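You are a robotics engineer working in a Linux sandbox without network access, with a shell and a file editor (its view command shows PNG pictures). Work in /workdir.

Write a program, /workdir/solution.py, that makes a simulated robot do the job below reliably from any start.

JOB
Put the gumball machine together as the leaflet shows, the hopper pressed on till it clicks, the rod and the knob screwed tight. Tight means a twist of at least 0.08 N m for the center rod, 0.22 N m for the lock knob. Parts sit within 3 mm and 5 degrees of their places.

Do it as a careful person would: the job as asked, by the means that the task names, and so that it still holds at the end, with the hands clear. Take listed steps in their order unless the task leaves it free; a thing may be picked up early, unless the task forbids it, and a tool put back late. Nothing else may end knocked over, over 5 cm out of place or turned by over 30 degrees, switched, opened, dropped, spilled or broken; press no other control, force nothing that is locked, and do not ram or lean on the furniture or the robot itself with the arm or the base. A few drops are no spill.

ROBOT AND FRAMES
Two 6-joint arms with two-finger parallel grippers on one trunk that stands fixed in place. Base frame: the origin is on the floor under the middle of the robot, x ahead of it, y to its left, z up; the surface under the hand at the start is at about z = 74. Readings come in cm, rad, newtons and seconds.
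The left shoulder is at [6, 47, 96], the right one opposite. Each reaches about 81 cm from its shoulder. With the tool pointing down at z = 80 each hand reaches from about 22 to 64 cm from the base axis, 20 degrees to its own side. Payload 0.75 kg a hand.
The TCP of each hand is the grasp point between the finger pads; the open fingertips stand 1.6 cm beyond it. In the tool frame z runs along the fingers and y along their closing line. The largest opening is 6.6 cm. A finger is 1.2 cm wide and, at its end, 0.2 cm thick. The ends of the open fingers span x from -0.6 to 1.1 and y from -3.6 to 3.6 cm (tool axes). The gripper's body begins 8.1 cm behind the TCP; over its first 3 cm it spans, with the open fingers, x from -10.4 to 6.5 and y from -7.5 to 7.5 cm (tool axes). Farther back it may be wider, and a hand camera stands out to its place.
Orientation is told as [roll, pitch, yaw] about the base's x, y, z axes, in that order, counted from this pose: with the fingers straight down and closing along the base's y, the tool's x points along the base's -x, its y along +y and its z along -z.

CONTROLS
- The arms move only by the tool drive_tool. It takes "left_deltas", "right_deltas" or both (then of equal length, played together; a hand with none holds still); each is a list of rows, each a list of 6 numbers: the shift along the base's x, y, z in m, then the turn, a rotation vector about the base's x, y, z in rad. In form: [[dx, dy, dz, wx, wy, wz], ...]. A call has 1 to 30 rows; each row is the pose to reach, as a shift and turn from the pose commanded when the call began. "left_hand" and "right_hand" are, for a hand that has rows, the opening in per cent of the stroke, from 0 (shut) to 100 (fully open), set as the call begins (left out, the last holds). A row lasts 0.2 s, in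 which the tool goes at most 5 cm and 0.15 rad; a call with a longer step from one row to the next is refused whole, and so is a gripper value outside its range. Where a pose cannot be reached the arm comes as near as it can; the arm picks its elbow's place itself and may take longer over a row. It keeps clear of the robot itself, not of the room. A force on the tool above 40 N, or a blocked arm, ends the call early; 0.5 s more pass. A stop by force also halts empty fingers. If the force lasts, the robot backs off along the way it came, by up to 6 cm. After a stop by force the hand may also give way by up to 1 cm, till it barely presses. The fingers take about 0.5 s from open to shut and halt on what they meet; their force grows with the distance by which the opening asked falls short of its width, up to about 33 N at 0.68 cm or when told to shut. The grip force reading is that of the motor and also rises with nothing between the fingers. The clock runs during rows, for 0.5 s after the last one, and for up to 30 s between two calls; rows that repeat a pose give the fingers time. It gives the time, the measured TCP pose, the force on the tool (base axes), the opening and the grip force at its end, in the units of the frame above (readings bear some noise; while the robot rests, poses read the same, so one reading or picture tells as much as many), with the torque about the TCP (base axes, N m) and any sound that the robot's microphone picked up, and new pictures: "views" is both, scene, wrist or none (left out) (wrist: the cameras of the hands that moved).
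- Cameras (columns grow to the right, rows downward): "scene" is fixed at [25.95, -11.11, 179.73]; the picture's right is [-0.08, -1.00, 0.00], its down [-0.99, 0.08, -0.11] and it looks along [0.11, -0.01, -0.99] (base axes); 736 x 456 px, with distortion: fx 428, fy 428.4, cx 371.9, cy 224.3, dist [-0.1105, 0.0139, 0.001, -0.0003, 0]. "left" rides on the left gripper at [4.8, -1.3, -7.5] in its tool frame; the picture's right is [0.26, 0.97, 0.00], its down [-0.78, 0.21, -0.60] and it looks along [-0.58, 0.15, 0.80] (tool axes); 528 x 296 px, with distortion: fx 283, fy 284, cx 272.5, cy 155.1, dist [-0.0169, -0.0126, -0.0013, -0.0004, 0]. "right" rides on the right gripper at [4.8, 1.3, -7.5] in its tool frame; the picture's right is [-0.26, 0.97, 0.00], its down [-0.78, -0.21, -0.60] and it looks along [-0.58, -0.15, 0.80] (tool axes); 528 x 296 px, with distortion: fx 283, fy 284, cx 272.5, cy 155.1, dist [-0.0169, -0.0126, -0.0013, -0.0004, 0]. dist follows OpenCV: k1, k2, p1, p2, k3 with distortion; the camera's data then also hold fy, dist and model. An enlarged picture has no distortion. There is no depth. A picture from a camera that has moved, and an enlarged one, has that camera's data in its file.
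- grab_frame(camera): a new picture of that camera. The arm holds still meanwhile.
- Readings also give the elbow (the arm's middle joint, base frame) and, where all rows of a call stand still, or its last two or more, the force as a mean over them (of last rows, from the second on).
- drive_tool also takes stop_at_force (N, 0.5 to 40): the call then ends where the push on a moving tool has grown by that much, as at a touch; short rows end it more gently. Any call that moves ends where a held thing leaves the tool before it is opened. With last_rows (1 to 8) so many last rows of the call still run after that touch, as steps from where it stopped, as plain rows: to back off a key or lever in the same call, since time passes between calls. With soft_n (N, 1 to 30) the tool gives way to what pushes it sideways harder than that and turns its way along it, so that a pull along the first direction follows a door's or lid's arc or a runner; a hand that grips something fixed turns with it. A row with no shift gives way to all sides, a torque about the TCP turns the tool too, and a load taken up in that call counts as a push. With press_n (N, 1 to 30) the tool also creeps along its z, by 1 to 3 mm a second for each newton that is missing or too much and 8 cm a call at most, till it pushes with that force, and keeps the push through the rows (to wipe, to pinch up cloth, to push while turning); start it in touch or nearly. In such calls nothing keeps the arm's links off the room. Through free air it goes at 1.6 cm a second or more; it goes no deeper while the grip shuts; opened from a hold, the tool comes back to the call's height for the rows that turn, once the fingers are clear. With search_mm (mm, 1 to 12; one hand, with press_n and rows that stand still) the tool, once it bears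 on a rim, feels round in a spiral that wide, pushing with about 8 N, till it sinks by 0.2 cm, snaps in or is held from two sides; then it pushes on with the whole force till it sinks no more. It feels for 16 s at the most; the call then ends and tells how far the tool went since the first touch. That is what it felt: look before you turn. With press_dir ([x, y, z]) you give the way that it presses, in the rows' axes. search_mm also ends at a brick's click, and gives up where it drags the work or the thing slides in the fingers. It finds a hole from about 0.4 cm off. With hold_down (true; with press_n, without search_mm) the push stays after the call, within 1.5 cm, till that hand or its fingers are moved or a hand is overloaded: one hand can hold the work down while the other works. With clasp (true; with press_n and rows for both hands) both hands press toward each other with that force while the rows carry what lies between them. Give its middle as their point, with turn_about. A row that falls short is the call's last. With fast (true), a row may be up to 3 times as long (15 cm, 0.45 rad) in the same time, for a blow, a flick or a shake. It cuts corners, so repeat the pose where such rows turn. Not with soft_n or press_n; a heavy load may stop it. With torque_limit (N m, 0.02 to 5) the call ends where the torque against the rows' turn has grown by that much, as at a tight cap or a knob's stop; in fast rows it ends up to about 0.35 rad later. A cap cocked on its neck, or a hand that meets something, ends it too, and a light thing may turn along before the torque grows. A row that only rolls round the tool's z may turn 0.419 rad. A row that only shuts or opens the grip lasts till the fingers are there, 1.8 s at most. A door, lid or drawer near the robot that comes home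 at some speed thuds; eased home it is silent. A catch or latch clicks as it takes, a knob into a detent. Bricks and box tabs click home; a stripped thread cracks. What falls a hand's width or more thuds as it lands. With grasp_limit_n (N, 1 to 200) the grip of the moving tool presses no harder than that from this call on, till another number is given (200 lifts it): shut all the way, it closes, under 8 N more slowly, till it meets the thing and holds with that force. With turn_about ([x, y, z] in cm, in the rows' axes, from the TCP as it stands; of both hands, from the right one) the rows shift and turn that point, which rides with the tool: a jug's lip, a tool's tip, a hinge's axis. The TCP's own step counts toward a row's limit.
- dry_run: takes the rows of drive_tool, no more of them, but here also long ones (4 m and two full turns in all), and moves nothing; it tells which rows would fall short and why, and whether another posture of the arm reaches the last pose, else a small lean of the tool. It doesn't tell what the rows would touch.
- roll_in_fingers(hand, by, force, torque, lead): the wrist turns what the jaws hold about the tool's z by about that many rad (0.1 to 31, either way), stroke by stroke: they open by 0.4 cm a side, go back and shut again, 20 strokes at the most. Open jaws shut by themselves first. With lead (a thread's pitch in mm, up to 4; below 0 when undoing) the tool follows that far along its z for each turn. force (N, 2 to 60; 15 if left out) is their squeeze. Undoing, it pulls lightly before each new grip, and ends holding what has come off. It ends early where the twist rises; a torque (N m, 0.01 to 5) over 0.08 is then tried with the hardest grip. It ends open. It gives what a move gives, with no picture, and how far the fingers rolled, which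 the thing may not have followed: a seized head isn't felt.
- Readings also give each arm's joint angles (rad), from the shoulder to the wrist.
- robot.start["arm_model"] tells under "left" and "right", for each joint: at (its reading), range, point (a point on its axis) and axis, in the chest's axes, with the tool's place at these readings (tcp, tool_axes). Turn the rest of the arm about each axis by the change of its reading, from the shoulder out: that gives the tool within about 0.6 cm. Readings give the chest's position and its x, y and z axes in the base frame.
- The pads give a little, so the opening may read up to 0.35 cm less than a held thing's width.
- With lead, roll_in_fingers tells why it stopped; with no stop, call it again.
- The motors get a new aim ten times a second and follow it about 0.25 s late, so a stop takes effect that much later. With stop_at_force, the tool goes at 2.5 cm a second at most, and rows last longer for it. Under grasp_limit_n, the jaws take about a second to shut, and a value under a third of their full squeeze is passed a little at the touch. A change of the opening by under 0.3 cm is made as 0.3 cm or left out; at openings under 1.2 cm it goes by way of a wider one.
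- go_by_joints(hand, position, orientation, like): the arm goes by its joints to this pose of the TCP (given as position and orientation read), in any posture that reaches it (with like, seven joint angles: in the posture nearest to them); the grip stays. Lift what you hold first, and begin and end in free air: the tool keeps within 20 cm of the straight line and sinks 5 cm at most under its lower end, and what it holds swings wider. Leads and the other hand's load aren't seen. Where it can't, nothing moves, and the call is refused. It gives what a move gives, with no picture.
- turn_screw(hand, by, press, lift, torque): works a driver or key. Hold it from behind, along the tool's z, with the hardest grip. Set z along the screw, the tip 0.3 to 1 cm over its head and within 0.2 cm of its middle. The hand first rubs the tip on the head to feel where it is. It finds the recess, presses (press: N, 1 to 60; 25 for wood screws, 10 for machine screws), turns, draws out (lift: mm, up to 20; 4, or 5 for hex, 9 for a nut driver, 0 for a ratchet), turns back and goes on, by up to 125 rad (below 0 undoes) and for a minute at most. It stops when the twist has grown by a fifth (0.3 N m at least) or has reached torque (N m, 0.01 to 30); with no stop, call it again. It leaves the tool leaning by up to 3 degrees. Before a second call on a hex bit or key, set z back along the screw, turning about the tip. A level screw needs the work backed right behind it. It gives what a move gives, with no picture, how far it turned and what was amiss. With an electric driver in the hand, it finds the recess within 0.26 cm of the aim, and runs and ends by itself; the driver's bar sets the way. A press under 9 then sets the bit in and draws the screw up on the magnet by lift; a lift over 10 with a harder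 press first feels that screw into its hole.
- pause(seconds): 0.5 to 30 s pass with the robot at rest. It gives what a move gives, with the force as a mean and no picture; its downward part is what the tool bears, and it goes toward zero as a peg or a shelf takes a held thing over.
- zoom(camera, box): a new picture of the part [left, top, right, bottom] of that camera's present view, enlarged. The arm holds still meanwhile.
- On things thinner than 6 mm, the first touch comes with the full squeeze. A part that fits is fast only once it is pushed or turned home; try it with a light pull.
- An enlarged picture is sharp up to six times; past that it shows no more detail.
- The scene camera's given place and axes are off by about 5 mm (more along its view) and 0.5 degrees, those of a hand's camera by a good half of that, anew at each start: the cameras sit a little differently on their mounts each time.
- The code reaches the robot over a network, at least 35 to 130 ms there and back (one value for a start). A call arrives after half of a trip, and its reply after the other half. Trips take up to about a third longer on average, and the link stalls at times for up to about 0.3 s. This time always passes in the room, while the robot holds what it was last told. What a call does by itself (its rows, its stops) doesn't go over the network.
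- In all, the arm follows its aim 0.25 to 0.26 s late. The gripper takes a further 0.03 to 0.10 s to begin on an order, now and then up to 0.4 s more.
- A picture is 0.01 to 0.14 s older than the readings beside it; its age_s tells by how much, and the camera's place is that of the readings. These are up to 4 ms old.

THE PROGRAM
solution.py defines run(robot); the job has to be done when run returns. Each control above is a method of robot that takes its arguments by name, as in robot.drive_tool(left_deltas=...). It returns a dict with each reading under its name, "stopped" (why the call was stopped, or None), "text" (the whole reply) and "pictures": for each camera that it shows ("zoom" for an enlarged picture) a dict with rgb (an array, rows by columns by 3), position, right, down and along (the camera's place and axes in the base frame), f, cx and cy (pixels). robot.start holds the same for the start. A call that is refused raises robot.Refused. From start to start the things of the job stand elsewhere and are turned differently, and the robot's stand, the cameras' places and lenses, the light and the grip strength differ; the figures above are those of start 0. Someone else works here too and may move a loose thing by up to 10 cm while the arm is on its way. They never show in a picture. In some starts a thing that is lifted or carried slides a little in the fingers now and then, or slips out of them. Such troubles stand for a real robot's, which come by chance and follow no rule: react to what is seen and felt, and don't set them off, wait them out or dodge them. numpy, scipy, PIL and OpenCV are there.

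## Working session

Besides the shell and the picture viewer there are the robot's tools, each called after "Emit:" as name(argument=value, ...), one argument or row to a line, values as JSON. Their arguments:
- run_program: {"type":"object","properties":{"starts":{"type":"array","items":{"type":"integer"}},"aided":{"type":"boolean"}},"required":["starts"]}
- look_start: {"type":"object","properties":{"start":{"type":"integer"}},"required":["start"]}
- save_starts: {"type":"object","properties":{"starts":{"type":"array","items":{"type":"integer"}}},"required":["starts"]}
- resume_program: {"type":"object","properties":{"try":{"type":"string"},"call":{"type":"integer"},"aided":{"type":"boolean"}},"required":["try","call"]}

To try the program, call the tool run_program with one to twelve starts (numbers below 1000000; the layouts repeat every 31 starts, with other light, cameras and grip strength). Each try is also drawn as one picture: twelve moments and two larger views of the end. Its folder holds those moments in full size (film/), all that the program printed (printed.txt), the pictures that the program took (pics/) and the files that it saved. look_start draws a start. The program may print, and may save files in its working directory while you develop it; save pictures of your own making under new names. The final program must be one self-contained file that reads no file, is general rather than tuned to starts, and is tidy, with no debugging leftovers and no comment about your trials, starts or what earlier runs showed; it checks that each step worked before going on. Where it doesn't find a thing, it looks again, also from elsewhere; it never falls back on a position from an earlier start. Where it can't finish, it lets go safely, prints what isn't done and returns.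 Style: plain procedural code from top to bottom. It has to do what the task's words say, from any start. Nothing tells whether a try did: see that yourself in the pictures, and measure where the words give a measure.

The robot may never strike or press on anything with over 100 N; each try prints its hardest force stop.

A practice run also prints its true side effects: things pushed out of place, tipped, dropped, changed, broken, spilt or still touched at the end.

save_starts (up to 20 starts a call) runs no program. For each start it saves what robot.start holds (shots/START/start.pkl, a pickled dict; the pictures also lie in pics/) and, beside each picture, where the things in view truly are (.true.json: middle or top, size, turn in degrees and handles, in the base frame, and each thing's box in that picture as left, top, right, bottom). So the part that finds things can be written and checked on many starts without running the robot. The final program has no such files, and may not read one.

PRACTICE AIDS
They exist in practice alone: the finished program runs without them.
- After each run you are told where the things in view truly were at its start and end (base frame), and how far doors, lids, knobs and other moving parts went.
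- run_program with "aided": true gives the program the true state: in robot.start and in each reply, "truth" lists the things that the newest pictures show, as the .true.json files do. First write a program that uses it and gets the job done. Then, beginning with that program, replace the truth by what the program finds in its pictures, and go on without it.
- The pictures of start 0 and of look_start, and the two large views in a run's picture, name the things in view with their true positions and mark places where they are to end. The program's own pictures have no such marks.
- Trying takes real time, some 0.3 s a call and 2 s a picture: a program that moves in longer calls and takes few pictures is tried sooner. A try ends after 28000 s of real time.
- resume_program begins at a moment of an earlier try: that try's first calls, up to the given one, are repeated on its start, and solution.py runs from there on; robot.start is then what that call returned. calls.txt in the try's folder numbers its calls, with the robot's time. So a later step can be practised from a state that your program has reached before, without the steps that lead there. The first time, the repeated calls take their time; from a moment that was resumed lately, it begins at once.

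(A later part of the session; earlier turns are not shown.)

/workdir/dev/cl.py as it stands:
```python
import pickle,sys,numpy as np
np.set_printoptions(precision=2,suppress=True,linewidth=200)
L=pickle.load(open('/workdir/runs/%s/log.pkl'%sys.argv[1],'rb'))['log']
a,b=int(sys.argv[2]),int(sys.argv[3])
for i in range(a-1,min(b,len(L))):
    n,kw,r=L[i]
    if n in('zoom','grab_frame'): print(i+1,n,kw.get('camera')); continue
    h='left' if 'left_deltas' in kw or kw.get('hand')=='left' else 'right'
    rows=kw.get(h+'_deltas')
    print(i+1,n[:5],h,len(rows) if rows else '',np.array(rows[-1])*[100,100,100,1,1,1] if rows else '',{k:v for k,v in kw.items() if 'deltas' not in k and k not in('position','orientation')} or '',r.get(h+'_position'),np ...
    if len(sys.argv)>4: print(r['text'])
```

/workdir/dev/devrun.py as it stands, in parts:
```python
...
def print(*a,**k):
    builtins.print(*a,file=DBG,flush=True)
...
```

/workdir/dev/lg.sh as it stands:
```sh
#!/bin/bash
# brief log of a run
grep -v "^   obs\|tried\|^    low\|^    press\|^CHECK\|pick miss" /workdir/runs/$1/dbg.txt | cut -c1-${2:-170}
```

View /tmp/a.png

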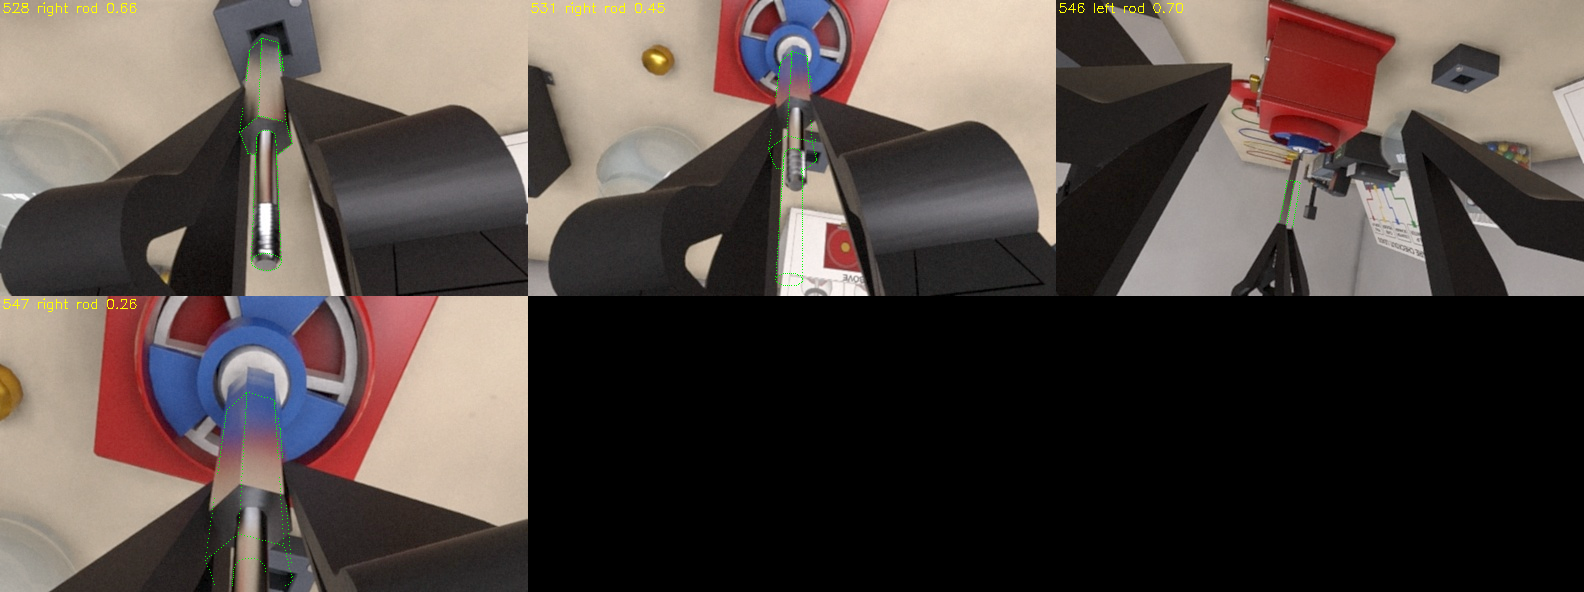

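```bash
cd /workdir; for s in 10 24; do echo == $s; dev/lg.sh 060_start$s 150 | awk '/inspected knob/{f=1} f' | cut -c1-150 | awk 'NR<3 || NR>26' | head -75; done
```

```text
== 10
   inspected knob [-0.2 -0.   0.1  0.1 -0.   0. ] TRUE [0. 0.] foot 22.8 yaw 63 tilt 0 w 3.87
    1 0.03 [0.42, -0.86, -0.3] 2.74 ([43.8, -19.9, 97.8], -87.0)
    26 0.02 [2.24, -1.03, 1.22] 2.67 ([43.8, -19.9, 97.4], -133.0)
    27 0.02 [1.45, -1.21, 0.05] 2.67 ([43.8, -19.9, 97.4], 166.0)
    28 0.07 [2.42, -0.21, 1.19] 2.67 ([43.8, -19.9, 97.3], 107.0)
    29 0.03 [1.96, -0.63, 1.6] 2.67 ([43.8, -19.9, 97.3], 47.0)
    30 0.04 [1.82, -0.04, 1.75] 2.68 ([43.8, -19.9, 97.3], -14.0)
    31 0.06 [1.84, -0.37, -0.15] 2.67 ([43.8, -19.9, 97.3], -74.0)
T 1799.9
    20 0.0 [0.39, -1.09, -0.15] 2.67 ([43.8, -19.9, 97.3], -94.0) ([43.8, -19.9, 78.5], -91.0)
    40 0.0 [0.89, -0.79, 0.02] 2.67 ([43.8, -19.9, 97.3], -114.0) ([43.8, -19.9, 78.5], -91.0)
    60 0.01 [-0.38, -0.86, 0.22] 2.67 ([43.8, -19.9, 97.3], -134.0) ([43.8, -19.9, 78.5], -91.0)
    20 0.01 [0.61, -0.75, 0.05] 2.67 ([43.8, -19.9, 97.3], -153.0) ([43.8, -19.9, 78.5], -91.0)
    40 -0.02 [0.31, -1.26, -0.21] 2.67 ([43.8, -19.9, 97.3], -174.0) ([43.8, -19.9, 78.5], -91.0)
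    60 0.01 [1.01, -0.56, 0.47] 2.67 ([43.8, -19.9, 97.3], 166.0) ([43.8, -19.9, 78.5], -91.0)
    20 -0.01 [0.2, -0.7, -0.04] 2.67 ([43.8, -19.9, 97.3], 147.0) ([43.8, -19.9, 78.5], -91.0)
    40 -0.02 [1.87, 0.85, 2.38] 2.67 ([43.8, -19.9, 97.2], 126.0) ([43.8, -19.9, 78.5], -91.0)
    60 0.0 [-0.4, -1.26, 0.12] 2.67 ([43.8, -19.9, 97.2], 107.0) ([43.8, -19.9, 78.5], -91.0)
    20 0.0 [0.19, -0.87, 0.01] 2.69 ([43.8, -19.9, 97.2], 87.0) ([43.8, -19.9, 78.5], -91.0)
    40 0.005 [-0.55, -0.8, 0.06] 2.69 ([43.8, -19.9, 97.2], 67.0) ([43.8, -19.9, 78.5], -91.0)
    60 0.01 [0.37, -0.4, 0.53] 2.69 ([43.8, -19.9, 97.2], 47.0) ([43.8, -19.9, 78.5], -91.0)
    20 0.02 [0.37, -0.06, 1.1] 2.69 ([43.8, -19.9, 97.2], 27.0) ([43.8, -19.9, 78.5], -91.0)
    40 0.035 [0.12, -0.7, 1.8] 2.69 ([43.8, -19.9, 97.2], 7.0) ([43.8, -19.9, 78.5], -91.0)
    60 0.07 [0.16, -1.05, 2.54] 2.69 ([43.8, -19.9, 97.2], -12.0) ([43.8, -19.9, 78.5], -91.0)
    5 0.08 [0.98, -0.16, 3.53] 2.67 ([43.8, -19.9, 97.2], -16.0) ([43.8, -19.9, 78.5], -91.0)
    10 0.08 [-1.32, -2.05, 0.1] 2.67 ([43.8, -19.9, 97.2], -22.0) ([43.8, -19.9, 78.5], -91.0)
    15 0.13 [0.16, -1.0, 6.37] 2.67 ([43.8, -19.9, 97.2], -27.0) ([43.8, -19.9, 78.5], -91.0)
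    20 0.14 [1.63, -0.53, 7.3] 2.67 ([43.8, -19.9, 97.2], -31.0) ([43.8, -19.9, 78.5], -91.0)
    25 0.145 [1.33, -0.48, 7.09] 2.67 ([43.8, -19.9, 97.2], -37.0) ([43.8, -19.9, 78.5], -91.0)
    30 0.165 [-1.34, -2.17, 2.43] 2.67 ([43.8, -19.9, 97.2], -41.0) ([43.8, -19.9, 78.5], -91.0)
    5 0.165 [-1.39, -1.58, 1.46] 2.68 ([43.8, -19.9, 97.2], -45.0) ([43.8, -19.9, 78.5], -91.0)
    10 0.17 [0.26, -0.53, 4.72] 2.68 ([43.8, -19.9, 97.2], -50.0) ([43.8, -19.9, 78.5], -91.0)
    15 0.185 [0.21, -0.32, 4.84] 2.68 ([43.8, -19.9, 97.2], -55.0) ([43.8, -19.9, 78.5], -91.0)
    20 0.185 [-2.4, -2.59, 1.28] 2.68 ([43.8, -19.9, 97.2], -60.0) ([43.8, -19.9, 78.5], -91.0)
    25 0.22 [-0.3, -0.92, 7.97] 2.68 ([43.8, -19.9, 97.2], -65.0) ([43.8, -19.9, 78.5], -91.0)
    30 0.26 [-0.25, -1.08, 8.29] 2.68 ([43.8, -19.9, 97.2], -70.0) ([43.8, -19.9, 78.5], -91.0)
    5 0.225 [-0.06, -0.71, -0.21] 2.68 ([43.8, -19.9, 97.2], -74.0) ([43.8, -19.9, 78.5], -91.0)
    10 0.255 [1.72, 0.35, 9.27] 2.68 ([43.8, -19.9, 97.2], -78.0) ([43.8, -19.9, 78.5], -91.0)
    15 0.275 [0.25, -0.82, 2.97] 2.69 ([43.8, -19.9, 97.2], -82.0) ([43.8, -19.9, 78.5], -91.0)
    20 0.265 [0.41, -1.17, 2.09] 2.69 ([43.8, -19.9, 97.2], -85.0) ([43.8, -19.9, 78.5], -91.0)
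    25 0.2 [0.56, -0.41, 2.29] 2.71 ([43.8, -19.9, 97.2], -85.0) ([43.8, -19.9, 78.5], -91.0)
    30 0.15 [2.73, 0.39, 6.39] 2.69 ([43.8, -19.9, 97.2], -85.0) ([43.8, -19.9, 78.5], -91.0)
    5 0.03 [0.81, -0.04, 8.2] 2.68 ([43.8, -19.9, 97.2], -85.0) ([43.8, -19.9, 78.5], -91.0)
    10 0.175 [-0.23, -0.74, 0.05] 2.66 ([43.8, -19.9, 97.2], -86.0) ([43.8, -19.9, 78.5], -91.0)
    15 0.285 [-0.59, -1.37, 2.8] 2.66 ([43.8, -19.9, 97.2], -87.0) ([43.8, -19.9, 78.5], -91.0)
    20 0.29 [0.12, -1.02, 4.98] 2.67 ([43.8, -19.9, 97.2], -91.0) ([43.8, -19.9, 78.5], -91.0)
    25 0.335 [-0.44, -1.39, 6.09] 2.67 ([43.8, -19.9, 97.2], -95.0) ([43.8, -19.9, 78.5], -91.0)
   #1121 drive_tool: heard: pop
knob: the hopper has come loose; trying again
T 1934.1
   #1122 drive_tool: heard: snap
   inspected knob [ 1.8 -0.6 -5.5  0.3 -0.3  0.5] TRUE [0. 0.] foot 22.2 yaw -8 tilt 0 w 6.57
T 1968.0
    20 -0.01 [0.12, -1.72, -4.76] 2.69 ([43.8, -19.9, 97.2], -99.0) ([43.8, -19.9, 78.5], -91.0)
    40 0.07 [1.7, -1.46, 0.68] 2.74 ([43.8, -19.9, 97.2], -99.0) ([43.8, -19.9, 78.5], -91.0)
    45 0.1 [-1.13, -2.34, -0.09] 2.69 ([43.8, -19.9, 97.2], -100.0) ([43.8, -19.9, 78.5], -91.0)
    50 0.035 [0.19, -1.6, 0.06] 2.65 ([43.8, -19.9, 97.2], -100.0) ([43.8, -19.9, 78.5], -91.0)
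    55 0.205 [1.33, -1.27, 3.44] 2.64 ([43.8, -19.9, 97.2], -100.0) ([43.8, -19.9, 78.5], -91.0)
    60 0.345 [2.17, -0.4, 9.56] 2.65 ([43.8, -19.8, 97.2], -100.0) ([43.8, -19.9, 78.5], -91.0)
    5 0.28 [2.08, 0.55, 2.02] 2.68 ([43.8, -19.9, 97.2], -101.0) ([43.8, -19.9, 78.5], -91.0)
    10 0.21 [2.56, 1.11, 3.82] 2.69 ([43.8, -19.9, 97.2], -101.0) ([43.8, -19.9, 78.5], -91.0)
    15 0.145 [1.55, 0.15, 0.75] 2.69 ([43.8, -19.9, 97.2], -101.0) ([43.8, -19.9, 78.5], -91.0)
    20 0.04 [2.27, 0.83, 5.79] 2.66 ([43.8, -19.9, 97.2], -101.0) ([43.8, -19.9, 78.5], -91.0)
    25 0.14 [1.88, 0.23, 3.18] 2.64 ([43.8, -19.9, 97.2], -101.0) ([43.8, -19.9, 78.5], -91.0)
    30 0.32 [3.0, 0.39, 5.33] 2.64 ([43.8, -19.9, 97.2], -102.0) ([43.8, -19.9, 78.5], -91.0)
    5 0.33 [-0.4, -2.06, 0.4] 2.65 ([43.8, -19.8, 97.2], -105.0) ([43.8, -19.9, 78.5], -91.0)
The gumball machine is put together.
cpu 104 calls 1185
== 24
   inspected knob [ 0.1 -0.   0.1  0.1 -0.3  0.1] TRUE [0. 0.] foot 22.8 yaw -188 tilt 0 w 3.84
    1 0.03 [0.35, -1.12, -0.25] 2.7 ([41.5, -16.5, 97.8], 122.0)
    26 0.05 [-0.19, -1.66, 0.79] 2.74 ([41.5, -16.4, 97.4], 71.0)
    27 0.03 [-0.16, -1.5, 1.04] 2.74 ([41.5, -16.5, 97.4], 12.0)
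    28 0.0 [0.95, -0.76, -0.35] 2.74 ([41.5, -16.5, 97.3], -48.0)
    29 0.03 [1.22, -1.14, 0.43] 2.74 ([41.5, -16.5, 97.3], -107.0)
    30 0.06 [0.98, -0.45, 1.29] 2.74 ([41.5, -16.5, 97.3], -167.0)
    31 0.03 [1.02, -0.73, 0.28] 2.74 ([41.5, -16.5, 97.3], 133.0)
T 1811.7
    20 0.0 [-0.67, -1.76, 2.03] 2.74 ([41.5, -16.4, 97.3], 114.0) ([41.5, -16.5, 78.5], 10.0)
    40 0.02 [-2.07, -2.37, 0.78] 2.74 ([41.5, -16.4, 97.3], 94.0) ([41.5, -16.5, 78.5], 10.0)
    60 0.025 [-1.66, -1.99, 0.08] 2.74 ([41.5, -16.4, 97.3], 74.0) ([41.5, -16.5, 78.5], 10.0)
    20 0.005 [1.6, 0.52, 0.62] 2.74 ([41.5, -16.5, 97.3], 55.0) ([41.5, -16.5, 78.5], 10.0)
    40 -0.01 [-0.27, -1.41, 0.1] 2.74 ([41.5, -16.5, 97.3], 35.0) ([41.5, -16.5, 78.5], 10.0)
    60 -0.01 [0.22, -0.37, 2.84] 2.74 ([41.5, -16.4, 97.3], 15.0) ([41.5, -16.5, 78.5], 10.0)
    20 0.0 [1.44, 0.66, 0.14] 2.74 ([41.5, -16.5, 97.2], -5.0) ([41.5, -16.5, 78.5], 10.0)
    40 0.01 [1.84, 0.53, 0.37] 2.74 ([41.5, -16.5, 97.2], -25.0) ([41.5, -16.5, 78.5], 10.0)
    60 -0.01 [1.24, -0.14, -0.04] 2.74 ([41.5, -16.5, 97.2], -45.0) ([41.5, -16.5, 78.5], 10.0)
    20 -0.02 [0.53, -0.97, -0.18] 2.74 ([41.5, -16.5, 97.2], -64.0) ([41.5, -16.5, 78.5], 10.0)
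    40 -0.005 [1.23, 0.3, 2.57] 2.74 ([41.5, -16.4, 97.2], -84.0) ([41.5, -16.5, 78.5], 10.0)
    60 0.01 [1.2, -0.25, -0.12] 2.74 ([41.5, -16.5, 97.2], -104.0) ([41.5, -16.5, 78.5], 10.0)
    20 0.01 [-0.38, -1.14, -0.37] 2.74 ([41.5, -16.5, 97.2], -123.0) ([41.5, -16.5, 78.5], 10.0)
    40 0.025 [-0.33, -1.65, -0.1] 2.7 ([41.5, -16.5, 97.2], -137.0) ([41.5, -16.5, 78.5], 10.0)
    60 0.08 [0.24, -1.16, 0.04] 2.7 ([41.5, -16.5, 97.2], -155.0) ([41.5, -16.5, 78.5], 10.0)
    5 0.12 [1.37, 0.66, 4.55] 2.66 ([41.5, -16.5, 97.2], -159.0) ([41.5, -16.5, 78.5], 10.0)
    10 0.11 [1.44, 1.03, 4.44] 2.66 ([41.5, -16.4, 97.2], -163.0) ([41.5, -16.5, 78.5], 10.0)
    15 0.125 [0.42, 0.18, 2.7] 2.66 ([41.5, -16.5, 97.2], -168.0) ([41.5, -16.5, 78.5], 10.0)
    20 0.165 [1.11, 0.32, 7.27] 2.66 ([41.5, -16.4, 97.2], -173.0) ([41.5, -16.5, 78.5], 10.0)
    25 0.16 [-0.66, -1.24, 2.12] 2.66 ([41.5, -16.4, 97.2], -179.0) ([41.5, -16.5, 78.5], 10.0)
    30 0.185 [-0.5, -0.82, 4.51] 2.66 ([41.5, -16.4, 97.2], 177.0) ([41.5, -16.5, 78.5], 10.0)
    5 0.18 [0.59, -0.88, 4.59] 2.66 ([41.5, -16.4, 97.2], 173.0) ([41.5, -16.5, 78.5], 9.0)
    10 0.21 [0.83, 0.17, 8.82] 2.66 ([41.5, -16.4, 97.2], 168.0) ([41.5, -16.5, 78.5], 9.0)
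    15 0.195 [-1.4, -2.08, 0.04] 2.66 ([41.5, -16.4, 97.2], 163.0) ([41.5, -16.4, 78.5], 9.0)
    20 0.26 [-0.34, -1.05, 5.9] 2.66 ([41.5, -16.4, 97.2], 159.0) ([41.5, -16.4, 78.5], 9.0)
    25 0.225 [1.08, -0.05, 6.77] 2.66 ([41.5, -16.4, 97.2], 154.0) ([41.5, -16.4, 78.5], 9.0)
    30 0.255 [2.11, 0.5, 8.95] 2.66 ([41.5, -16.4, 97.2], 149.0) ([41.5, -16.4, 78.5], 9.0)
    5 0.25 [-0.54, -1.76, 4.29] 2.66 ([41.5, -16.4, 97.2], 146.0) ([41.5, -16.4, 78.5], 9.0)
    10 0.285 [-0.64, -1.92, 8.86] 2.66 ([41.5, -16.4, 97.2], 143.0) ([41.5, -16.4, 78.5], 9.0)
   #1090 drive_tool: heard: pop
knob: the hopper has come loose; trying again
T 1924.4
   #1091 drive_tool: heard: snap
   inspected knob [ 0.1  0.3 -6.   0.8 -0.9  0.1] TRUE [0. 0.] foot 22.2 yaw 130 tilt 0 w 6.57
T 1961.9
   #1114 drive_tool: heard: pop
knob: the hopper has come loose; trying again
T 1966.2
   inspected knob [ 0.2  0.4 -5.3  1.2 -1.  -0.5] TRUE [0.  0.1] foot 22.3 yaw 129 tilt 0 w 6.61
   #1140 drive_tool: heard: snap
T 2035.9
    20 0.095 [-1.31, -2.04, -0.6] 2.74 ([41.4, -16.4, 97.2], 138.0) ([41.4, -16.4, 78.5], 9.0)
    25 0.105 [2.15, 0.25, 3.1] 2.7 ([41.4, -16.4, 97.2], 138.0) ([41.4, -16.4, 78.5], 9.0)
    30 0.055 [-1.35, -1.76, -0.22] 2.66 ([41.4, -16.4, 97.2], 138.0) ([41.4, -16.4, 78.5], 9.0)
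    35 0.12 [1.76, 0.2, 1.4] 2.62 ([41.4, -16.4, 97.2], 138.0) ([41.4, -16.4, 78.5], 9.0)
    40 0.27 [2.74, 0.64, 7.2] 2.62 ([41.4, -16.4, 97.2], 137.0) ([41.4, -16.4, 78.5], 9.0)
    45 0.29 [1.68, -0.47, 3.5] 2.62 ([41.4, -16.3, 97.2], 132.0) ([41.4, -16.4, 78.5], 9.0)
    50 0.335 [1.88, -0.63, 5.92] 2.66 ([41.4, -16.3, 97.2], 128.0) ([41.4, -16.4, 78.5], 9.0)
    55 0.315 [1.68, -0.58, 5.98] 2.66 ([41.4, -16.3, 97.2], 124.0) ([41.4, -16.4, 78.5], 9.0)
    60 0.285 [0.51, -1.48, 1.26] 2.7 ([41.4, -16.3, 97.2], 123.0) ([41.4, -16.4, 78.5], 9.0)
    5 0.22 [1.56, 1.06, 1.94] 2.7 ([41.4, -16.4, 97.2], 123.0) ([41.4, -16.4, 78.5], 9.0)
    10 0.17 [0.12, 0.48, 0.14] 2.7 ([41.4, -16.4, 97.2], 123.0) ([41.4, -16.4, 78.5], 9.0)
    15 0.01 [3.13, 1.7, 5.91] 2.66 ([41.4, -16.4, 97.2], 123.0) ([41.4, -16.4, 78.5], 9.0)
    20 0.12 [1.03, 0.93, 1.88] 2.62 ([41.4, -16.4, 97.2], 122.0) ([41.4, -16.4, 78.5], 9.0)
    25 0.31 [2.73, 1.71, 8.14] 2.62 ([41.4, -16.4, 97.2], 122.0) ([41.4, -16.4, 78.5], 9.0)
The gumball machine is put together.
cpu 107 calls 1197
```

```bash
cd /workdir; dev/py dev/cl.py 060_start24 1084 1116 | cut -c1-220; for s in 12 23 27; do echo == $s; dev/lg.sh 060_start$s 150 | awk '/inspected knob/{f=1} f' | awk '/^    [0-9]+ .*\) \(/{gsub(/[(),\[\]]/,""); printf "%s:%s(%s,w%s,%s) ", $1,$2,$5,$6,$10; next} /^    [0-9]/{next} {print}' | cut -c1-2600; done
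```

```text
1084 drive right 5 [0. 0. 0. 0. 0. 0.] {'grasp_limit_n': 7, 'right_hand': 0.0} [41.28, -15.75, 98.52] [ 0.74  0.37  0.    1.31 -0.03  1.41 -0.53] [-2. -2. -1.]  
1085 drive right 3 [-0.01 -0.01  0.    0.   -0.    0.  ] {'grasp_limit_n': 14, 'right_hand': 0.0} [41.28, -15.75, 98.52] [ 0.74  0.37  0.    1.31 -0.03  1.41 -0.53] [-0. -1.  0.]  
1086 drive right 3 [-0.   -0.   -0.15  0.01  0.   -0.09] {'grasp_limit_n': 200, 'right_hand': 0.0} [41.3, -15.72, 98.52] [ 0.74  0.37  0.    1.31 -0.03  1.41 -0.47] [-0. -2.  4.]  
1087 pause right   {'seconds': 0.5} [41.3, -15.72, 98.52] [ 0.74  0.37  0.    1.31 -0.03  1.41 -0.47] [-1. -2.  4.]  
1088 drive right 3 [-0.01 -0.   -0.02  0.01  0.   -0.09] {'grasp_limit_n': 200, 'right_hand': 0.0} [41.31, -15.72, 98.51] [ 0.74  0.37  0.    1.32 -0.03  1.41 -0.38] [ 0. -2. 10.]  
1089 pause right   {'seconds': 0.5} [41.31, -15.72, 98.51] [ 0.74  0.37  0.    1.32 -0.03  1.41 -0.38] [-2. -2.  9.]  
1090 drive right 3 [-0.01 -0.01  0.05  0.01  0.   -0.09] {'grasp_limit_n': 200, 'right_hand': 0.0} [41.28, -15.7, 98.5] [ 0.74  0.37  0.    1.32 -0.03  1.41 -0.29] [-1. -2.  6.] pop 
1091 drive left 22 [ 7.29 67.56  2.47  0.04  0.64  0.84]  [29.9, 58.66, 106.2] [-0.43 -0.31  0.    1.89 -0.03  1.56  0.  ] [-3. -1. -2.] snap 
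1092 go_by left   {'hand': 'left'} [29.91, 58.67, 106.22] [-0.43 -0.31  0.    1.89 -0.03  1.56  0.  ] [-3. -1. -1.]  
1093 drive right 4 [0. 0. 0. 0. 0. 0.] {'right_hand': 53.03030303030303} [41.26, -15.72, 98.49] [ 0.74  0.37  0.    1.32 -0.03  1.41 -0.27] [-1. -1.  1.]  
1094 drive right 17 [-10.15 -42.8    7.38   0.02   0.01  -1.35]  [30.98, -58.03, 106.32] [-0.4  -0.31  0.    1.89 -0.02  1.52 -0.06] [-1.  1. -1.]  
1095 go_by right   {'hand': 'right'} [30.94, -58.18, 106.32] [-0.41 -0.31  0.    1.89 -0.02  1.52 -0.06] [-1.  1. -0.]  
1096 zoom scene
1097 drive right 17 [10.28 42.69 -4.34  0.02  0.01  0.8 ] {'right_hand': 100.0} [41.44, -15.8, 102.28] [ 0.73  0.37  0.    1.19 -0.02  1.54  0.28] [ 1. -0.  2.]  
1098 drive left 22 [ 12.23 -55.18  -4.29  -0.42  -0.55  -2.02] {'left_hand': 100.0} [42.33, 3.92, 101.36] [ 0.72  0.49  0.    1.12  0.48  1.21 -1.01] [-4.  2. -2.]  
1099 zoom left
1100 zoom right
1101 zoom left
1102 zoom right
1103 zoom left
1104 go_by right   {'hand': 'right'} [41.41, -15.77, 102.05] [ 0.73  0.37  0.    1.19 -0.02  1.54  0.28] [-1. -0.  1.]  
1105 drive right 2 [0. 0. 0. 0. 0. 0.] {'right_hand': 73.03030303030303} [41.41, -15.76, 102.02] [ 0.73  0.37  0.    1.19 -0.02  1.54  0.27] [-1.  0.  1.]  
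1106 drive right 10 [-0.08  0.21 -3.94 -0.04 -0.01  0.79]  [41.5, -15.58, 98.19] [ 0.73  0.39  0.    1.3  -0.03  1.42 -0.51] [1. 1. 1.]  
1107 zoom right
1108 zoom left
1109 drive right 8 [ 0.21 -0.27 -0.16 -0.   -0.   -0.01]  [41.49, -15.6, 97.97] [ 0.73  0.39  0.    1.3  -0.03  1.41 -0.5 ] [-1. -1.  0.]  
1110 drive right 8 [-0.09  0.05  0.08  0.   -0.    0.01]  [41.34, -15.57, 97.75] [ 0.73  0.39  0.    1.31 -0.02  1.41 -0.51] [2. 1. 1.]  
1111 drive right 8 [ 0.02  0.01  0.15  0.   -0.   -0.  ]  [41.4, -15.58, 97.95] [ 0.73  0.39  0.    1.31 -0.02  1.41 -0.51] [2. 2. 1.]  
1112 drive right 2 [-0.13  0.21  0.85  0.02 -0.01 -0.  ]  [41.32, -15.65, 98.0] [ 0.73  0.39  0.    1.31 -0.02  1.42 -0.5 ] [-1. -1. -1.]  
1113 drive right 5 [0. 0. 0. 0. 0. 0.] {'grasp_limit_n': 14, 'right_hand': 0.0} [41.32, -15.62, 98.02] [ 0.73  0.39  0.    1.3  -0.02  1.42 -0.5 ] [-2. -1.  1.]  
1114 drive right 5 [-0.01 -0.   -0.01  0.02  0.01 -0.35]  [41.27, -15.78, 98.07] [ 0.73  0.39  0.    1.3  -0.02  1.43 -0.17] [-1. -2.  2.] pop 
1115 drive left 22 [-12.32  55.29   4.19   0.42   0.55   2.04]  [29.91, 58.67, 106.12] [-0.43 -0.3   0.    1.89 -0.03  1.57  0.02] [-1. -1. -1.]  
1116 go_by left   {'hand': 'left'} [29.92, 58.68, 106.13] [-0.43 -0.3   0.    1.89 -0.03  1.57  0.02] [-1. -1. -0.]  
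== 12
   inspected knob [ 0.   0.1  0.2 -0.1  0.1  0. ] TRUE [0. 0.] foot 22.8 yaw 165 tilt 0 w 3.89
T 1793.4
20:0.025(0.31,w2.74,-2.0) 40:-0.01(-0.25,w2.74,-22.0) 60:0.01(0.04,w2.74,-42.0) 20:-0.01(-0.05,w2.74,-62.0) 40:0.0(0.24,w2.74,-82.0) 60:-0.03(1.48,w2.74,-102.0) 20:0.0(0.08,w2.74,-121.0) 40:-0.03(1.14,w2.74,-141.0) 60:0.03(5.6,w2.74,-161.0) 20:-0.05(1.35,w2.74,179.0) 40:0.01(-0.19,w2.74,159.0) 60:-0.01(2.36,w2.74,139.0) 20:-0.02(0.25,w2.74,120.0) 40:0.05(0.06,w2.74,100.0) 45:0.09(5.61,w2.7,95.0) 50:0.105(4.57,w2.7,90.0) 55:0.105(2.9,w2.7,85.0) 60:0.105(0.55,w2.7,80.0) 5:0.13(2.56,w2.7,76.0) 10:0.165(8.25,w2.7,71.0) 15:0.13(2.94,w2.7,66.0) 20:0.17(3.1,w2.7,61.0) 25:0.2(7.25,w2.7,57.0) 30:0.185(5.98,w2.7,53.0) 5:0.16(0.14,w2.7,49.0) 10:0.165(3.23,w2.7,46.0) 15:0.09(-0.04,w2.7,45.0) 20:0.03(4.51,w2.66,45.0) 25:0.135(8.74,w2.66,45.0) 30:0.185(3.16,w2.66,43.0) 5:0.24(6.41,w2.66,40.0) 10:0.265(3.78,w2.66,36.0) 15:0.245(1.66,w2.66,31.0) 20:0.27(2.13,w2.66,27.0) 25:0.23(4.8,w2.7,27.0) 30:0.165(7.95,w2.7,26.0) 5:0.115(2.93,w2.7,26.0) 10:0.045(9.28,w2.66,26.0) 15:0.14(0.09,w2.66,26.0) 20:0.275(0.4,w2.66,25.0) 25:0.265(5.47,w2.66,23.0) 30:0.235(5.59,w2.7,22.0) 5:0.08(4.07,w2.7,22.0) 10:0.135(1.05,w2.7,22.0) 15:0.07(4.74,w2.66,22.0) 20:0.175(3.17,w2.66,22.0) 25:0.25(5.53,w2.66,21.0) 30:0.265(6.12,w2.7,21.0) knob: the knob doesn't get tight; trying again
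T 1958.7
   inspected knob [ 0.6  0.1 -5.4  0.3 -0.3 -1.1] TRUE [0. 0.] foot 22.2 yaw 117 tilt 0 w 6.59
T 1995.1
20:0.105(0.01,w2.66,21.0) 25:0.32(2.0,w2.63,17.0) 30:0.34(8.53,w2.66,14.0) 35:0.385(3.52,w2.66,9.0) The gumball machine is put together.
cpu 115 calls 1186
== 23
   inspected knob [ 0.2  0.1 -0.3 -0.   0.5 -0. ] TRUE [0. 0.] foot 22.7 yaw 75 tilt 0 w 3.8
T 2040.4
20:-0.01(0.13,w2.7,-98.0) 40:-0.02(-0.13,w2.7,-118.0) 60:0.0(0.09,w2.7,-139.0) 20:-0.04(0.09,w2.73,-158.0) 40:0.01(2.54,w2.73,-178.0) 60:0.02(0.89,w2.73,161.0) 20:0.0(-2.75,w2.73,142.0) 40:0.0(0.2,w2.73,122.0) 60:0.03(4.16,w2.73,102.0) 20:-0.02(0.22,w2.73,82.0) 40:-0.02(-0.63,w2.73,62.0) 60:-0.01(-0.03,w2.73,42.0) 20:0.0(-4.15,w2.73,23.0) 40:0.01(-0.02,w2.73,3.0) 60:0.0(2.18,w2.73,-17.0) 20:0.0(-0.36,w2.73,-37.0) 40:0.06(0.09,w2.73,-57.0) 45:0.1(2.08,w2.7,-61.0) 50:0.105(6.42,w2.7,-66.0) 55:0.12(7.1,w2.7,-71.0) 60:0.15(3.3,w2.7,-76.0) 5:0.13(5.73,w2.7,-81.0) 10:0.15(0.71,w2.7,-85.0) 15:0.165(6.32,w2.7,-90.0) 20:0.205(4.71,w2.7,-95.0) 25:0.195(7.89,w2.7,-99.0) 30:0.21(3.96,w2.7,-104.0) 5:0.2(0.32,w2.7,-108.0) 10:0.16(6.75,w2.7,-110.0) 15:0.135(1.18,w2.7,-110.0) 20:0.02(1.23,w2.67,-110.0) 25:0.135(4.51,w2.65,-110.0) 30:0.235(9.02,w2.65,-112.0) 5:0.24(4.56,w2.67,-116.0) 10:0.245(6.7,w2.67,-120.0) 15:0.25(-0.03,w2.67,-125.0) 20:0.275(1.94,w2.67,-129.0) 25:0.27(3.14,w2.7,-130.0) 30:0.155(8.12,w2.7,-130.0) 5:0.13(-0.09,w2.7,-131.0) 10:0.055(2.6,w2.67,-131.0) 15:0.09(7.98,w2.65,-131.0) 20:0.255(4.43,w2.62,-131.0) 25:0.31(5.79,w2.65,-135.0) 30:0.345(7.75,w2.65,-139.0) knob: the knob doesn't get tight; trying again
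T 2193.8
   inspected knob [ 0.6  0.1 -6.2  0.3  0.3  0.5] TRUE [0. 0.] foot 22.2 yaw -39 tilt 0 w 6.6
T 2240.4
20:-0.04(0.15,w2.7,-139.0) 40:0.08(-0.09,w2.75,-139.0) 45:0.11(-0.24,w2.7,-139.0) 50:0.03(5.74,w2.65,-139.0) 55:0.145(6.38,w2.65,-140.0) 60:0.355(7.16,w2.62,-141.0) 5:0.34(3.93,w2.65,-144.0) 10:0.36(0.17,w2.65,-148.0) The gumball machine is put together.
cpu 128 calls 1316
== 27
   inspected knob [ 0.   0.1  0.1 -0.  -0.1  0.2] TRUE [0. 0.] foot 22.8 yaw 94 tilt 0 w 3.85
T 1907.8
20:0.0(0.28,w2.66,-64.0) 40:-0.01(0.31,w2.66,-85.0) 60:-0.01(-0.3,w2.66,-105.0) 20:-0.02(0.1,w2.66,-124.0) 40:0.03(0.0,w2.66,-144.0) 60:-0.01(3.24,w2.66,-164.0) 20:0.0(0.12,w2.66,176.0) 40:0.0(-0.26,w2.66,156.0) 60:0.02(0.03,w2.66,136.0) 20:-0.02(0.28,w2.66,116.0) 40:-0.02(2.81,w2.66,96.0) 60:0.01(-0.24,w2.66,76.0) 20:-0.01(0.96,w2.7,56.0) 40:0.01(0.36,w2.7,36.0) 60:0.03(0.06,w2.7,16.0) 20:0.01(2.77,w2.66,-4.0) 40:0.085(0.24,w2.66,-24.0) 45:0.05(0.12,w2.63,-29.0) 50:0.1(2.51,w2.63,-34.0) 55:0.105(7.95,w2.63,-39.0) 60:0.11(1.37,w2.63,-44.0) 5:0.08(0.92,w2.63,-48.0) 10:0.135(3.9,w2.63,-53.0) 15:0.14(7.31,w2.63,-57.0) 20:0.165(3.48,w2.63,-62.0) 25:0.17(4.57,w2.63,-68.0) 30:0.175(6.35,w2.63,-72.0) 5:0.165(0.37,w2.66,-76.0) 10:0.24(2.05,w2.66,-81.0) 15:0.265(4.03,w2.66,-85.0) 20:0.25(4.11,w2.66,-90.0) 25:0.26(6.27,w2.7,-93.0) 30:0.23(6.38,w2.7,-95.0) 5:0.185(8.87,w2.7,-96.0) 10:0.115(7.17,w2.7,-96.0) 15:0.09(-0.09,w2.66,-96.0) 20:0.145(6.47,w2.66,-96.0) 25:0.26(3.65,w2.66,-97.0) 30:0.26(4.46,w2.66,-100.0) 5:0.23(7.09,w2.7,-101.0) 10:0.205(8.24,w2.7,-101.0) 15:0.145(4.45,w2.7,-102.0) 20:0.095(1.33,w2.7,-102.0) 25:0.14(4.35,w2.66,-102.0) 30:0.265(5.75,w2.66,-102.0) knob: the knob doesn't get tight; trying again
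T 2064.7
   inspected knob [ 0.9 -0.7 -6.   0.5 -0.8  1.7] TRUE [0. 0.] foot 22.2 yaw -11 tilt 0 w 6.59
T 2109.7
20:0.04(3.9,w2.74,-103.0) 40:0.115(-1.2,w2.74,-103.0) 45:0.165(8.35,w2.7,-103.0) 50:0.115(0.07,w2.7,-103.0) 55:-0.03(7.56,w2.66,-103.0) 60:0.21(6.27,w2.63,-103.0) 5:0.3(3.41,w2.63,-106.0) 10:0.305(0.64,w2.63,-110.0) 15:0.34(1.5,w2.63,-115.0) 20:0.305(7.88,w2.66,-118.0) The gumball machine is put together.
cpu 117 calls 1236
```

```bash
cd /workdir; dev/py dev/cl.py 060_start25 925 952 | cut -c1-220; grep -n "CHECKPOINT" runs/060_start25/dbg.txt | tr '\n' ' '; ls runs/060_start25 runs/060_start25/film
```

```text
925 zoom left
926 drive left 10 [-8.37 -2.46  4.69  0.13  0.01  0.47]  [37.54, -3.62, 100.8] [ 0.98  0.59  0.    0.93  0.1   1.21 -0.26] [ 4. -6.  2.]  
927 drive left 6 [-2.57 -1.25  0.81 -0.01  0.    0.15]  [34.93, -4.98, 101.54] [ 1.06  0.57  0.    0.94  0.    1.2  -0.01] [ 2. -3.  0.]  
928 drive left 10 [-6.44 -6.02 -3.73 -0.11 -0.09  0.46]  [28.3, -10.62, 99.97] [ 1.32  0.65  0.    0.91 -0.42  1.15  0.81] [-0.  4. -1.]  
929 zoom right
930 zoom left
931 drive right 8 [-0.04  0.02  0.09 -0.    0.   -0.01]  [47.26, -24.76, 95.67] [ 0.55  0.37  0.    1.42 -0.14  1.3   0.16] [ 0. -0.  1.]  
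932 drive right 8 [-0.05  0.04  0.03  0.    0.   -0.  ]  [47.15, -24.73, 95.84] [ 0.55  0.36  0.    1.42 -0.14  1.3   0.17] [ 0. -0.  1.]  
933 zoom right
934 zoom left
935 drive right 8 [ 0.05 -0.01 -0.06  0.    0.    0.  ]  [47.25, -24.75, 95.74] [ 0.55  0.36  0.    1.42 -0.13  1.3   0.16] [0. 0. 2.]  
936 zoom right
937 zoom left
938 drive right 3 [ 0.    0.   -0.35  0.   -0.    0.  ]  [47.22, -24.79, 95.43] [ 0.55  0.37  0.    1.43 -0.13  1.29  0.16] [-1.  1.  2.]  
939 drive right 3 [ 0.    0.   -0.17  0.   -0.    0.  ]  [47.22, -24.81, 95.24] [ 0.55  0.37  0.    1.43 -0.13  1.28  0.16] [-0.  1.  0.]  
940 drive right 3 [ 0.   -0.   -0.17  0.   -0.   -0.  ]  [47.23, -24.78, 95.13] [ 0.55  0.37  0.    1.44 -0.13  1.28  0.16] [-1.  1.  1.]  
941 drive right 3 [-0.   -0.   -0.17  0.   -0.   -0.  ]  [47.22, -24.81, 95.0] [ 0.55  0.37  0.    1.44 -0.13  1.28  0.16] [1. 0. 1.]  
942 drive right 3 [-0.    0.   -0.17  0.   -0.    0.  ]  [47.28, -24.86, 94.8] [ 0.55  0.37  0.    1.44 -0.14  1.27  0.16] [0. 0. 3.]  
943 drive right 3 [ 0.    0.   -0.17  0.   -0.    0.  ]  [47.32, -24.85, 94.76] [ 0.55  0.37  0.    1.44 -0.14  1.27  0.16] [ 1. -1.  5.]  
944 zoom right
945 zoom left
946 drive right 4 [0. 0. 0. 0. 0. 0.] {'right_hand': 32.42424242424243} [47.33, -24.88, 94.63] [ 0.55  0.37  0.    1.45 -0.14  1.26  0.16] [0. 0. 2.] thud 
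947 drive right 6 [ 0.19 -0.09  4.69  0.01 -0.03 -0.  ]  [47.43, -24.92, 97.03] [ 0.55  0.37  0.    1.38 -0.14  1.35  0.15] [ 1.  0. -2.]  
948 zoom left
949 zoom right
950 zoom left
951 drive left 22 [ 1.28 68.59  5.67  0.07  0.64  0.94]  [29.36, 57.51, 106.22] [-0.43 -0.33  0.    1.91  0.    1.58 -0.05] [-2. -2. -2.]  
952 drive left 1 [0. 0. 0. 0. 0. 0.]  [29.37, 57.57, 106.26] [-0.43 -0.33  0.    1.9   0.01  1.58 -0.06] [-2. -1. -2.]  
36:CHECKPOINT cup 36 123:CHECKPOINT cup_held 128 272:CHECKPOINT cup_in 244 281:CHECKPOINT mechanism 248 303:CHECKPOINT mechanism_held 271 307:CHECKPOINT mechanism2 273 324:CHECKPOINT mechanism3 283 348:CHECKPOINT mechanism_held2 304 422:CHECKPOINT mechanism_in 358 433:CHECKPOINT hopper 362 476:CHECKPOINT hopper_held 415 544:CHECKPOINT hopper_in 452 572:CHECKPOINT wheel 477 592:CHECKPOINT wheel_held 501 687:CHECKPOINT wheel_in 548 702:CHECKPOINT plate 552 741:CHECKPOINT plate_held 600 826:CHECKPOINT plate_in 632 843:CHECKPOINT rod 636 854:CHECKPOINT rod2 646 877:CHECKPOINT rod_held 673 970:CHECKPOINT rod_in 702 1034:CHECKPOINT rod_run 777 1058:CHECKPOINT globe 830 1076:CHECKPOINT globe_held 852 1182:CHECKPOINT globe_in 889 1203:CHECKPOINT ring 893 1220:CHECKPOINT ring_held 917 1355:CHECKPOINT ring_in 946 1378:CHECKPOINT lid 950 1394:CHECKPOINT lid_held 971 1617:CHECKPOINT lid_in 1028 1642:CHECKPOINT knob 1032 1673:CHECKPOINT knob_held 1082 1906:CHECKPOINT knob_in 1136 1986:CHECKPOINT knob_run 1215 runs/060_start25:
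calls.txt
cp_cup.pkl
cp_cup_held.pkl
cp_cup_in.pkl
cp_globe.pkl
cp_globe_held.pkl
cp_globe_in.pkl
cp_hopper.pkl
cp_hopper_held.pkl
cp_hopper_in.pkl
cp_knob.pkl
cp_knob_held.pkl
cp_knob_in.pkl
cp_knob_run.pkl
cp_lid.pkl
cp_lid_held.pkl
cp_lid_in.pkl
cp_mechanism.pkl
cp_mechanism2.pkl
cp_mechanism3.pkl
cp_mechanism_held.pkl
cp_mechanism_held2.pkl
cp_mechanism_in.pkl
cp_plate.pkl
cp_plate_held.pkl
cp_plate_in.pkl
cp_ring.pkl
cp_ring_held.pkl
cp_ring_in.pkl
cp_rod.pkl
cp_rod2.pkl
cp_rod_held.pkl
cp_rod_in.pkl
cp_rod_run.pkl
cp_wheel.pkl
cp_wheel_held.pkl
cp_wheel_in.pkl
dbg.txt
film
film.png
log.pkl
pics
printed.txt
solution.py

runs/060_start25/film:
00_0s.png
01_53s.png
02_111s.png
03_212s.png
04_329s.png
05_516s.png
06_748s.png
07_924s.png
08_1140s.png
09_1481s.png
10_1825s.png
11_2220s.png
```

View /workdir/runs/060_start25/film.png

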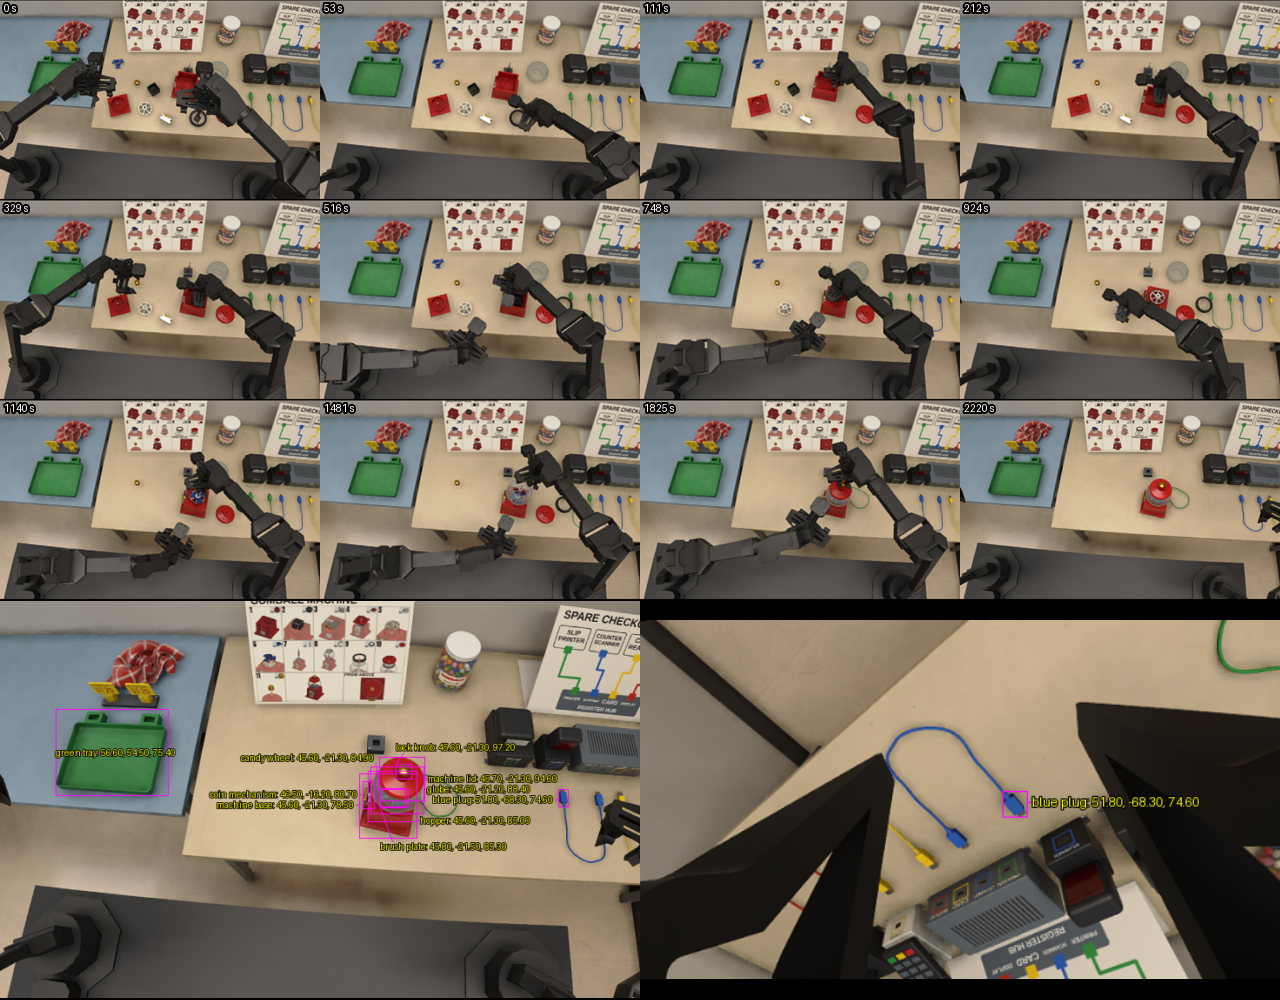

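```bash
cd /workdir; grep -nE "relay|slide|fetch|width ring" runs/060_start25/dbg.txt | cut -c1-120; grep -nE "obs.* ring" runs/060_start25/dbg.txt | cut -c1-110 | head -40; dev/py - <<'E'
import pickle,numpy as np
L=pickle.load(open('/workdir/runs/060_start25/log.pkl','rb'))['log']
last=None
for i,(n,kw,r) in enumerate(L):
    t=r.get('truth')
    if t:
        for x in (t if isinstance(t,list) else t['things']):
            if 'ring' in x['name']:
                c=np.array(x['centre'])
                if last is None or np.linalg.norm(c-last)>1.5: print(i+1,c); last=c
E
```

```text
48:   relay ring 1.7 right [ 47.25 -47.  ] 0
54:   width ring 0.97
72:   slide right [-8.11 -4.56 -0.  ] 11 0
81:   relay cup 3.4 right [ 36.  -49.5] 19
109:   fetch cup 0.6 0
292:   fetch mechanism 1.1 0
320:   fetch mechanism 1.1 0
337:   fetch mechanism 1.1 0
443:   relay hopper 3.0 left [37.25 -5.75] 10
465:   fetch hopper 0.3 0
581:   fetch wheel 1.1 10
710:   relay plate 4.1 left [41.  -4.5] 28
730:   fetch plate 0.2 0
850:   fetch rod 0.5 0
866:   fetch rod 2.2 19
1065:   fetch globe 0.3 0
1209:   fetch ring 0.0 0
1215:   width ring 1.08
1383:   fetch lid 0.2 0
1646:   relay knob 2.5 left [38.5  -3.25] 10
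1662:   fetch knob 0.0 0
10:   obs3 #11 scene ring n352 m0.68 s0 [ 0.8 -0.5 -6.3  0.   0.  -0.1]
44:   obs24 #39 scene ring n191 m0.77 s4 [  5.   -1.9 -15.3   0.    0.    0.3]
49:   obs28 #42 right ring n327 m0.59 s1 [ 2.3  0.1 -1.2 -0.1  0.1  0.4]
50:   obs29 #43 right ring n339 m0.59 s2 [ 0.2  0.4 -0.7 -0.1  0.1 -0.1]
51:   obs30 #45 right ring n305 m0.54 s2 [-0.  -0.4 -0.2 -0.1  0.2 -0.3]
52:   obs31 #49 right ring n305 m0.49 s1 [-0.1  0.   0.  -0.   0.2  0.2]
55:   obs32 #54 right ring n240 m0.56 s1 [ 0.9  1.7  1.1 -0.3 -0.4  1.1]
56:   obs33 #54 right ring n242 m0.55 s1 [ 0.9  1.7  1.2 -0.3 -0.3  5.8]
57:   obs34 #54 right ring n240 m0.56 s1 [ 0.9  1.7  1.1 -0.3 -0.4  1.1]
58:   obs35 #56 right ring n238 m0.54 s2 [ 0.2 -0.2  1.1 -0.2  1.8  0.3]
59:   obs36 #56 right ring n238 m0.54 s0 [ 0.2 -0.2  1.  -0.1  2.1 -0.1]
60:   obs37 #56 right ring n238 m0.54 s2 [ 0.2 -0.2  1.1 -0.2  1.8  0.3]
68:   obs45 #63 scene ring n204 m0.68 s1 [  2.6  -4.8 -12.3   0.    0.    0.5]
105:   obs73 #113 scene ring n198 m0.69 s1 [  4.1  -5.8 -13.3   0.    0.   -0.1]
288:   obs218 #255 scene ring n203 m0.69 s2 [  4.8  -6.9 -13.3   0.    0.    0.4]
313:   obs234 #277 scene ring n201 m0.68 s2 [  4.3  -6.8 -12.9   0.    0.   -0.2]
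330:   obs245 #286 scene ring n206 m0.69 s1 [  3.3  -5.9 -10.4  -0.    0.    0.2]
439:   obs318 #369 scene ring n201 m0.67 s1 [  3.1  -6.1 -10.3  -0.    0.    0. ]
461:   obs337 #397 scene ring n203 m0.68 s2 [  3.8  -6.7 -12.2   0.    0.   -0.5]
577:   obs424 #484 scene ring n210 m0.68 s1 [  3.7  -6.6 -11.2   0.    0.    0.4]
706:   obs522 #559 scene ring n204 m0.68 s1 [  3.6  -6.5 -10.8   0.    0.    0.4]
726:   obs539 #584 scene ring n203 m0.68 s2 [  4.2  -7.2 -12.6   0.    0.    0.2]
846:   obs636 #643 scene ring n204 m0.69 s2 [  4.5  -7.6 -13.3   0.    0.    0.6]
857:   obs643 #649 scene ring n206 m0.69 s2 [  4.3  -7.5 -13.    0.    0.    0.2]
1061:   obs768 #837 scene ring n206 m0.68 s1 [ 3.  -6.4 -9.7 -0.   0.  -0.7]
1205:   obs888 #900 scene ring n202 m0.68 s1 [ 2.9 -6.3 -9.3 -0.   0.  -0.9]
1210:   obs892 #903 right ring n324 m0.59 s1 [-0.  -2.5 -1.1 -0.   0.1  0.7]
1211:   obs893 #904 right ring n333 m0.56 s1 [ 0.6 -0.1 -1.  -0.   0.1  0. ]
1212:   obs894 #906 right ring n251 m0.48 s1 [-0.1  0.1 -0.8 -0.1  0.1  0.5]
1213:   obs895 #910 right ring n187 m0.41 s1 [-0.2  0.3  0.1 -0.   0.1  0.1]
1216:   obs896 #917 right ring n129 m0.31 s3 [ 2.8 -0.4  2.   3.4  4.2 -3. ]
1217:   obs897 #917 right ring n127 m0.33 s0 [ 3.1 -0.6  1.5  3.5  4.5 -4. ]
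1218:   obs898 #917 right ring n129 m0.31 s3 [ 2.8 -0.4  2.   3.4  4.2 -3. ]
1221:   obs899 #920 right ring n132 m0.25 s0 [ 0.  -0.1  0.5  0.7  1.3 -0.9]
1222:   obs900 #920 right ring n139 m0.22 s0 [-0.  -0.1 -0.1 -0.1  1.  -2.1]
1223:   obs901 #920 right ring n132 m0.25 s0 [ 0.  -0.1  0.5  0.7  1.3 -0.9]
1240:   obs918 #921 left ring n135 m0.23 s14 [-1.6 -0.   4.3  0.   0.5  0.6]
1242:   obs919 #924 right ring n99 m0.23 s0 [ 0.  -0.   0.1  0.2 -0.2  0. ]
1243:   obs920 #924 right ring n121 m0.18 s1 [ 0.9 -0.8 -5.4 -7.1 -3.2 -2.7]
1244:   obs921 #924 right ring n99 m0.23 s0 [ 0.  -0.   0.1  0.2 -0.2  0. ]
1 [ 38.3 -23.3  74.6]
53 [ 38.3 -23.4  78.2]
55 [ 47.  -47.2  77.8]
57 [ 47.1 -47.1  74.9]
916 [ 47.1 -47.7  79.6]
918 [ 45.2 -21.4 100.7]
922 [ 45.2 -21.3  96.2]
946 [ 45.6 -21.3  93.1]
```

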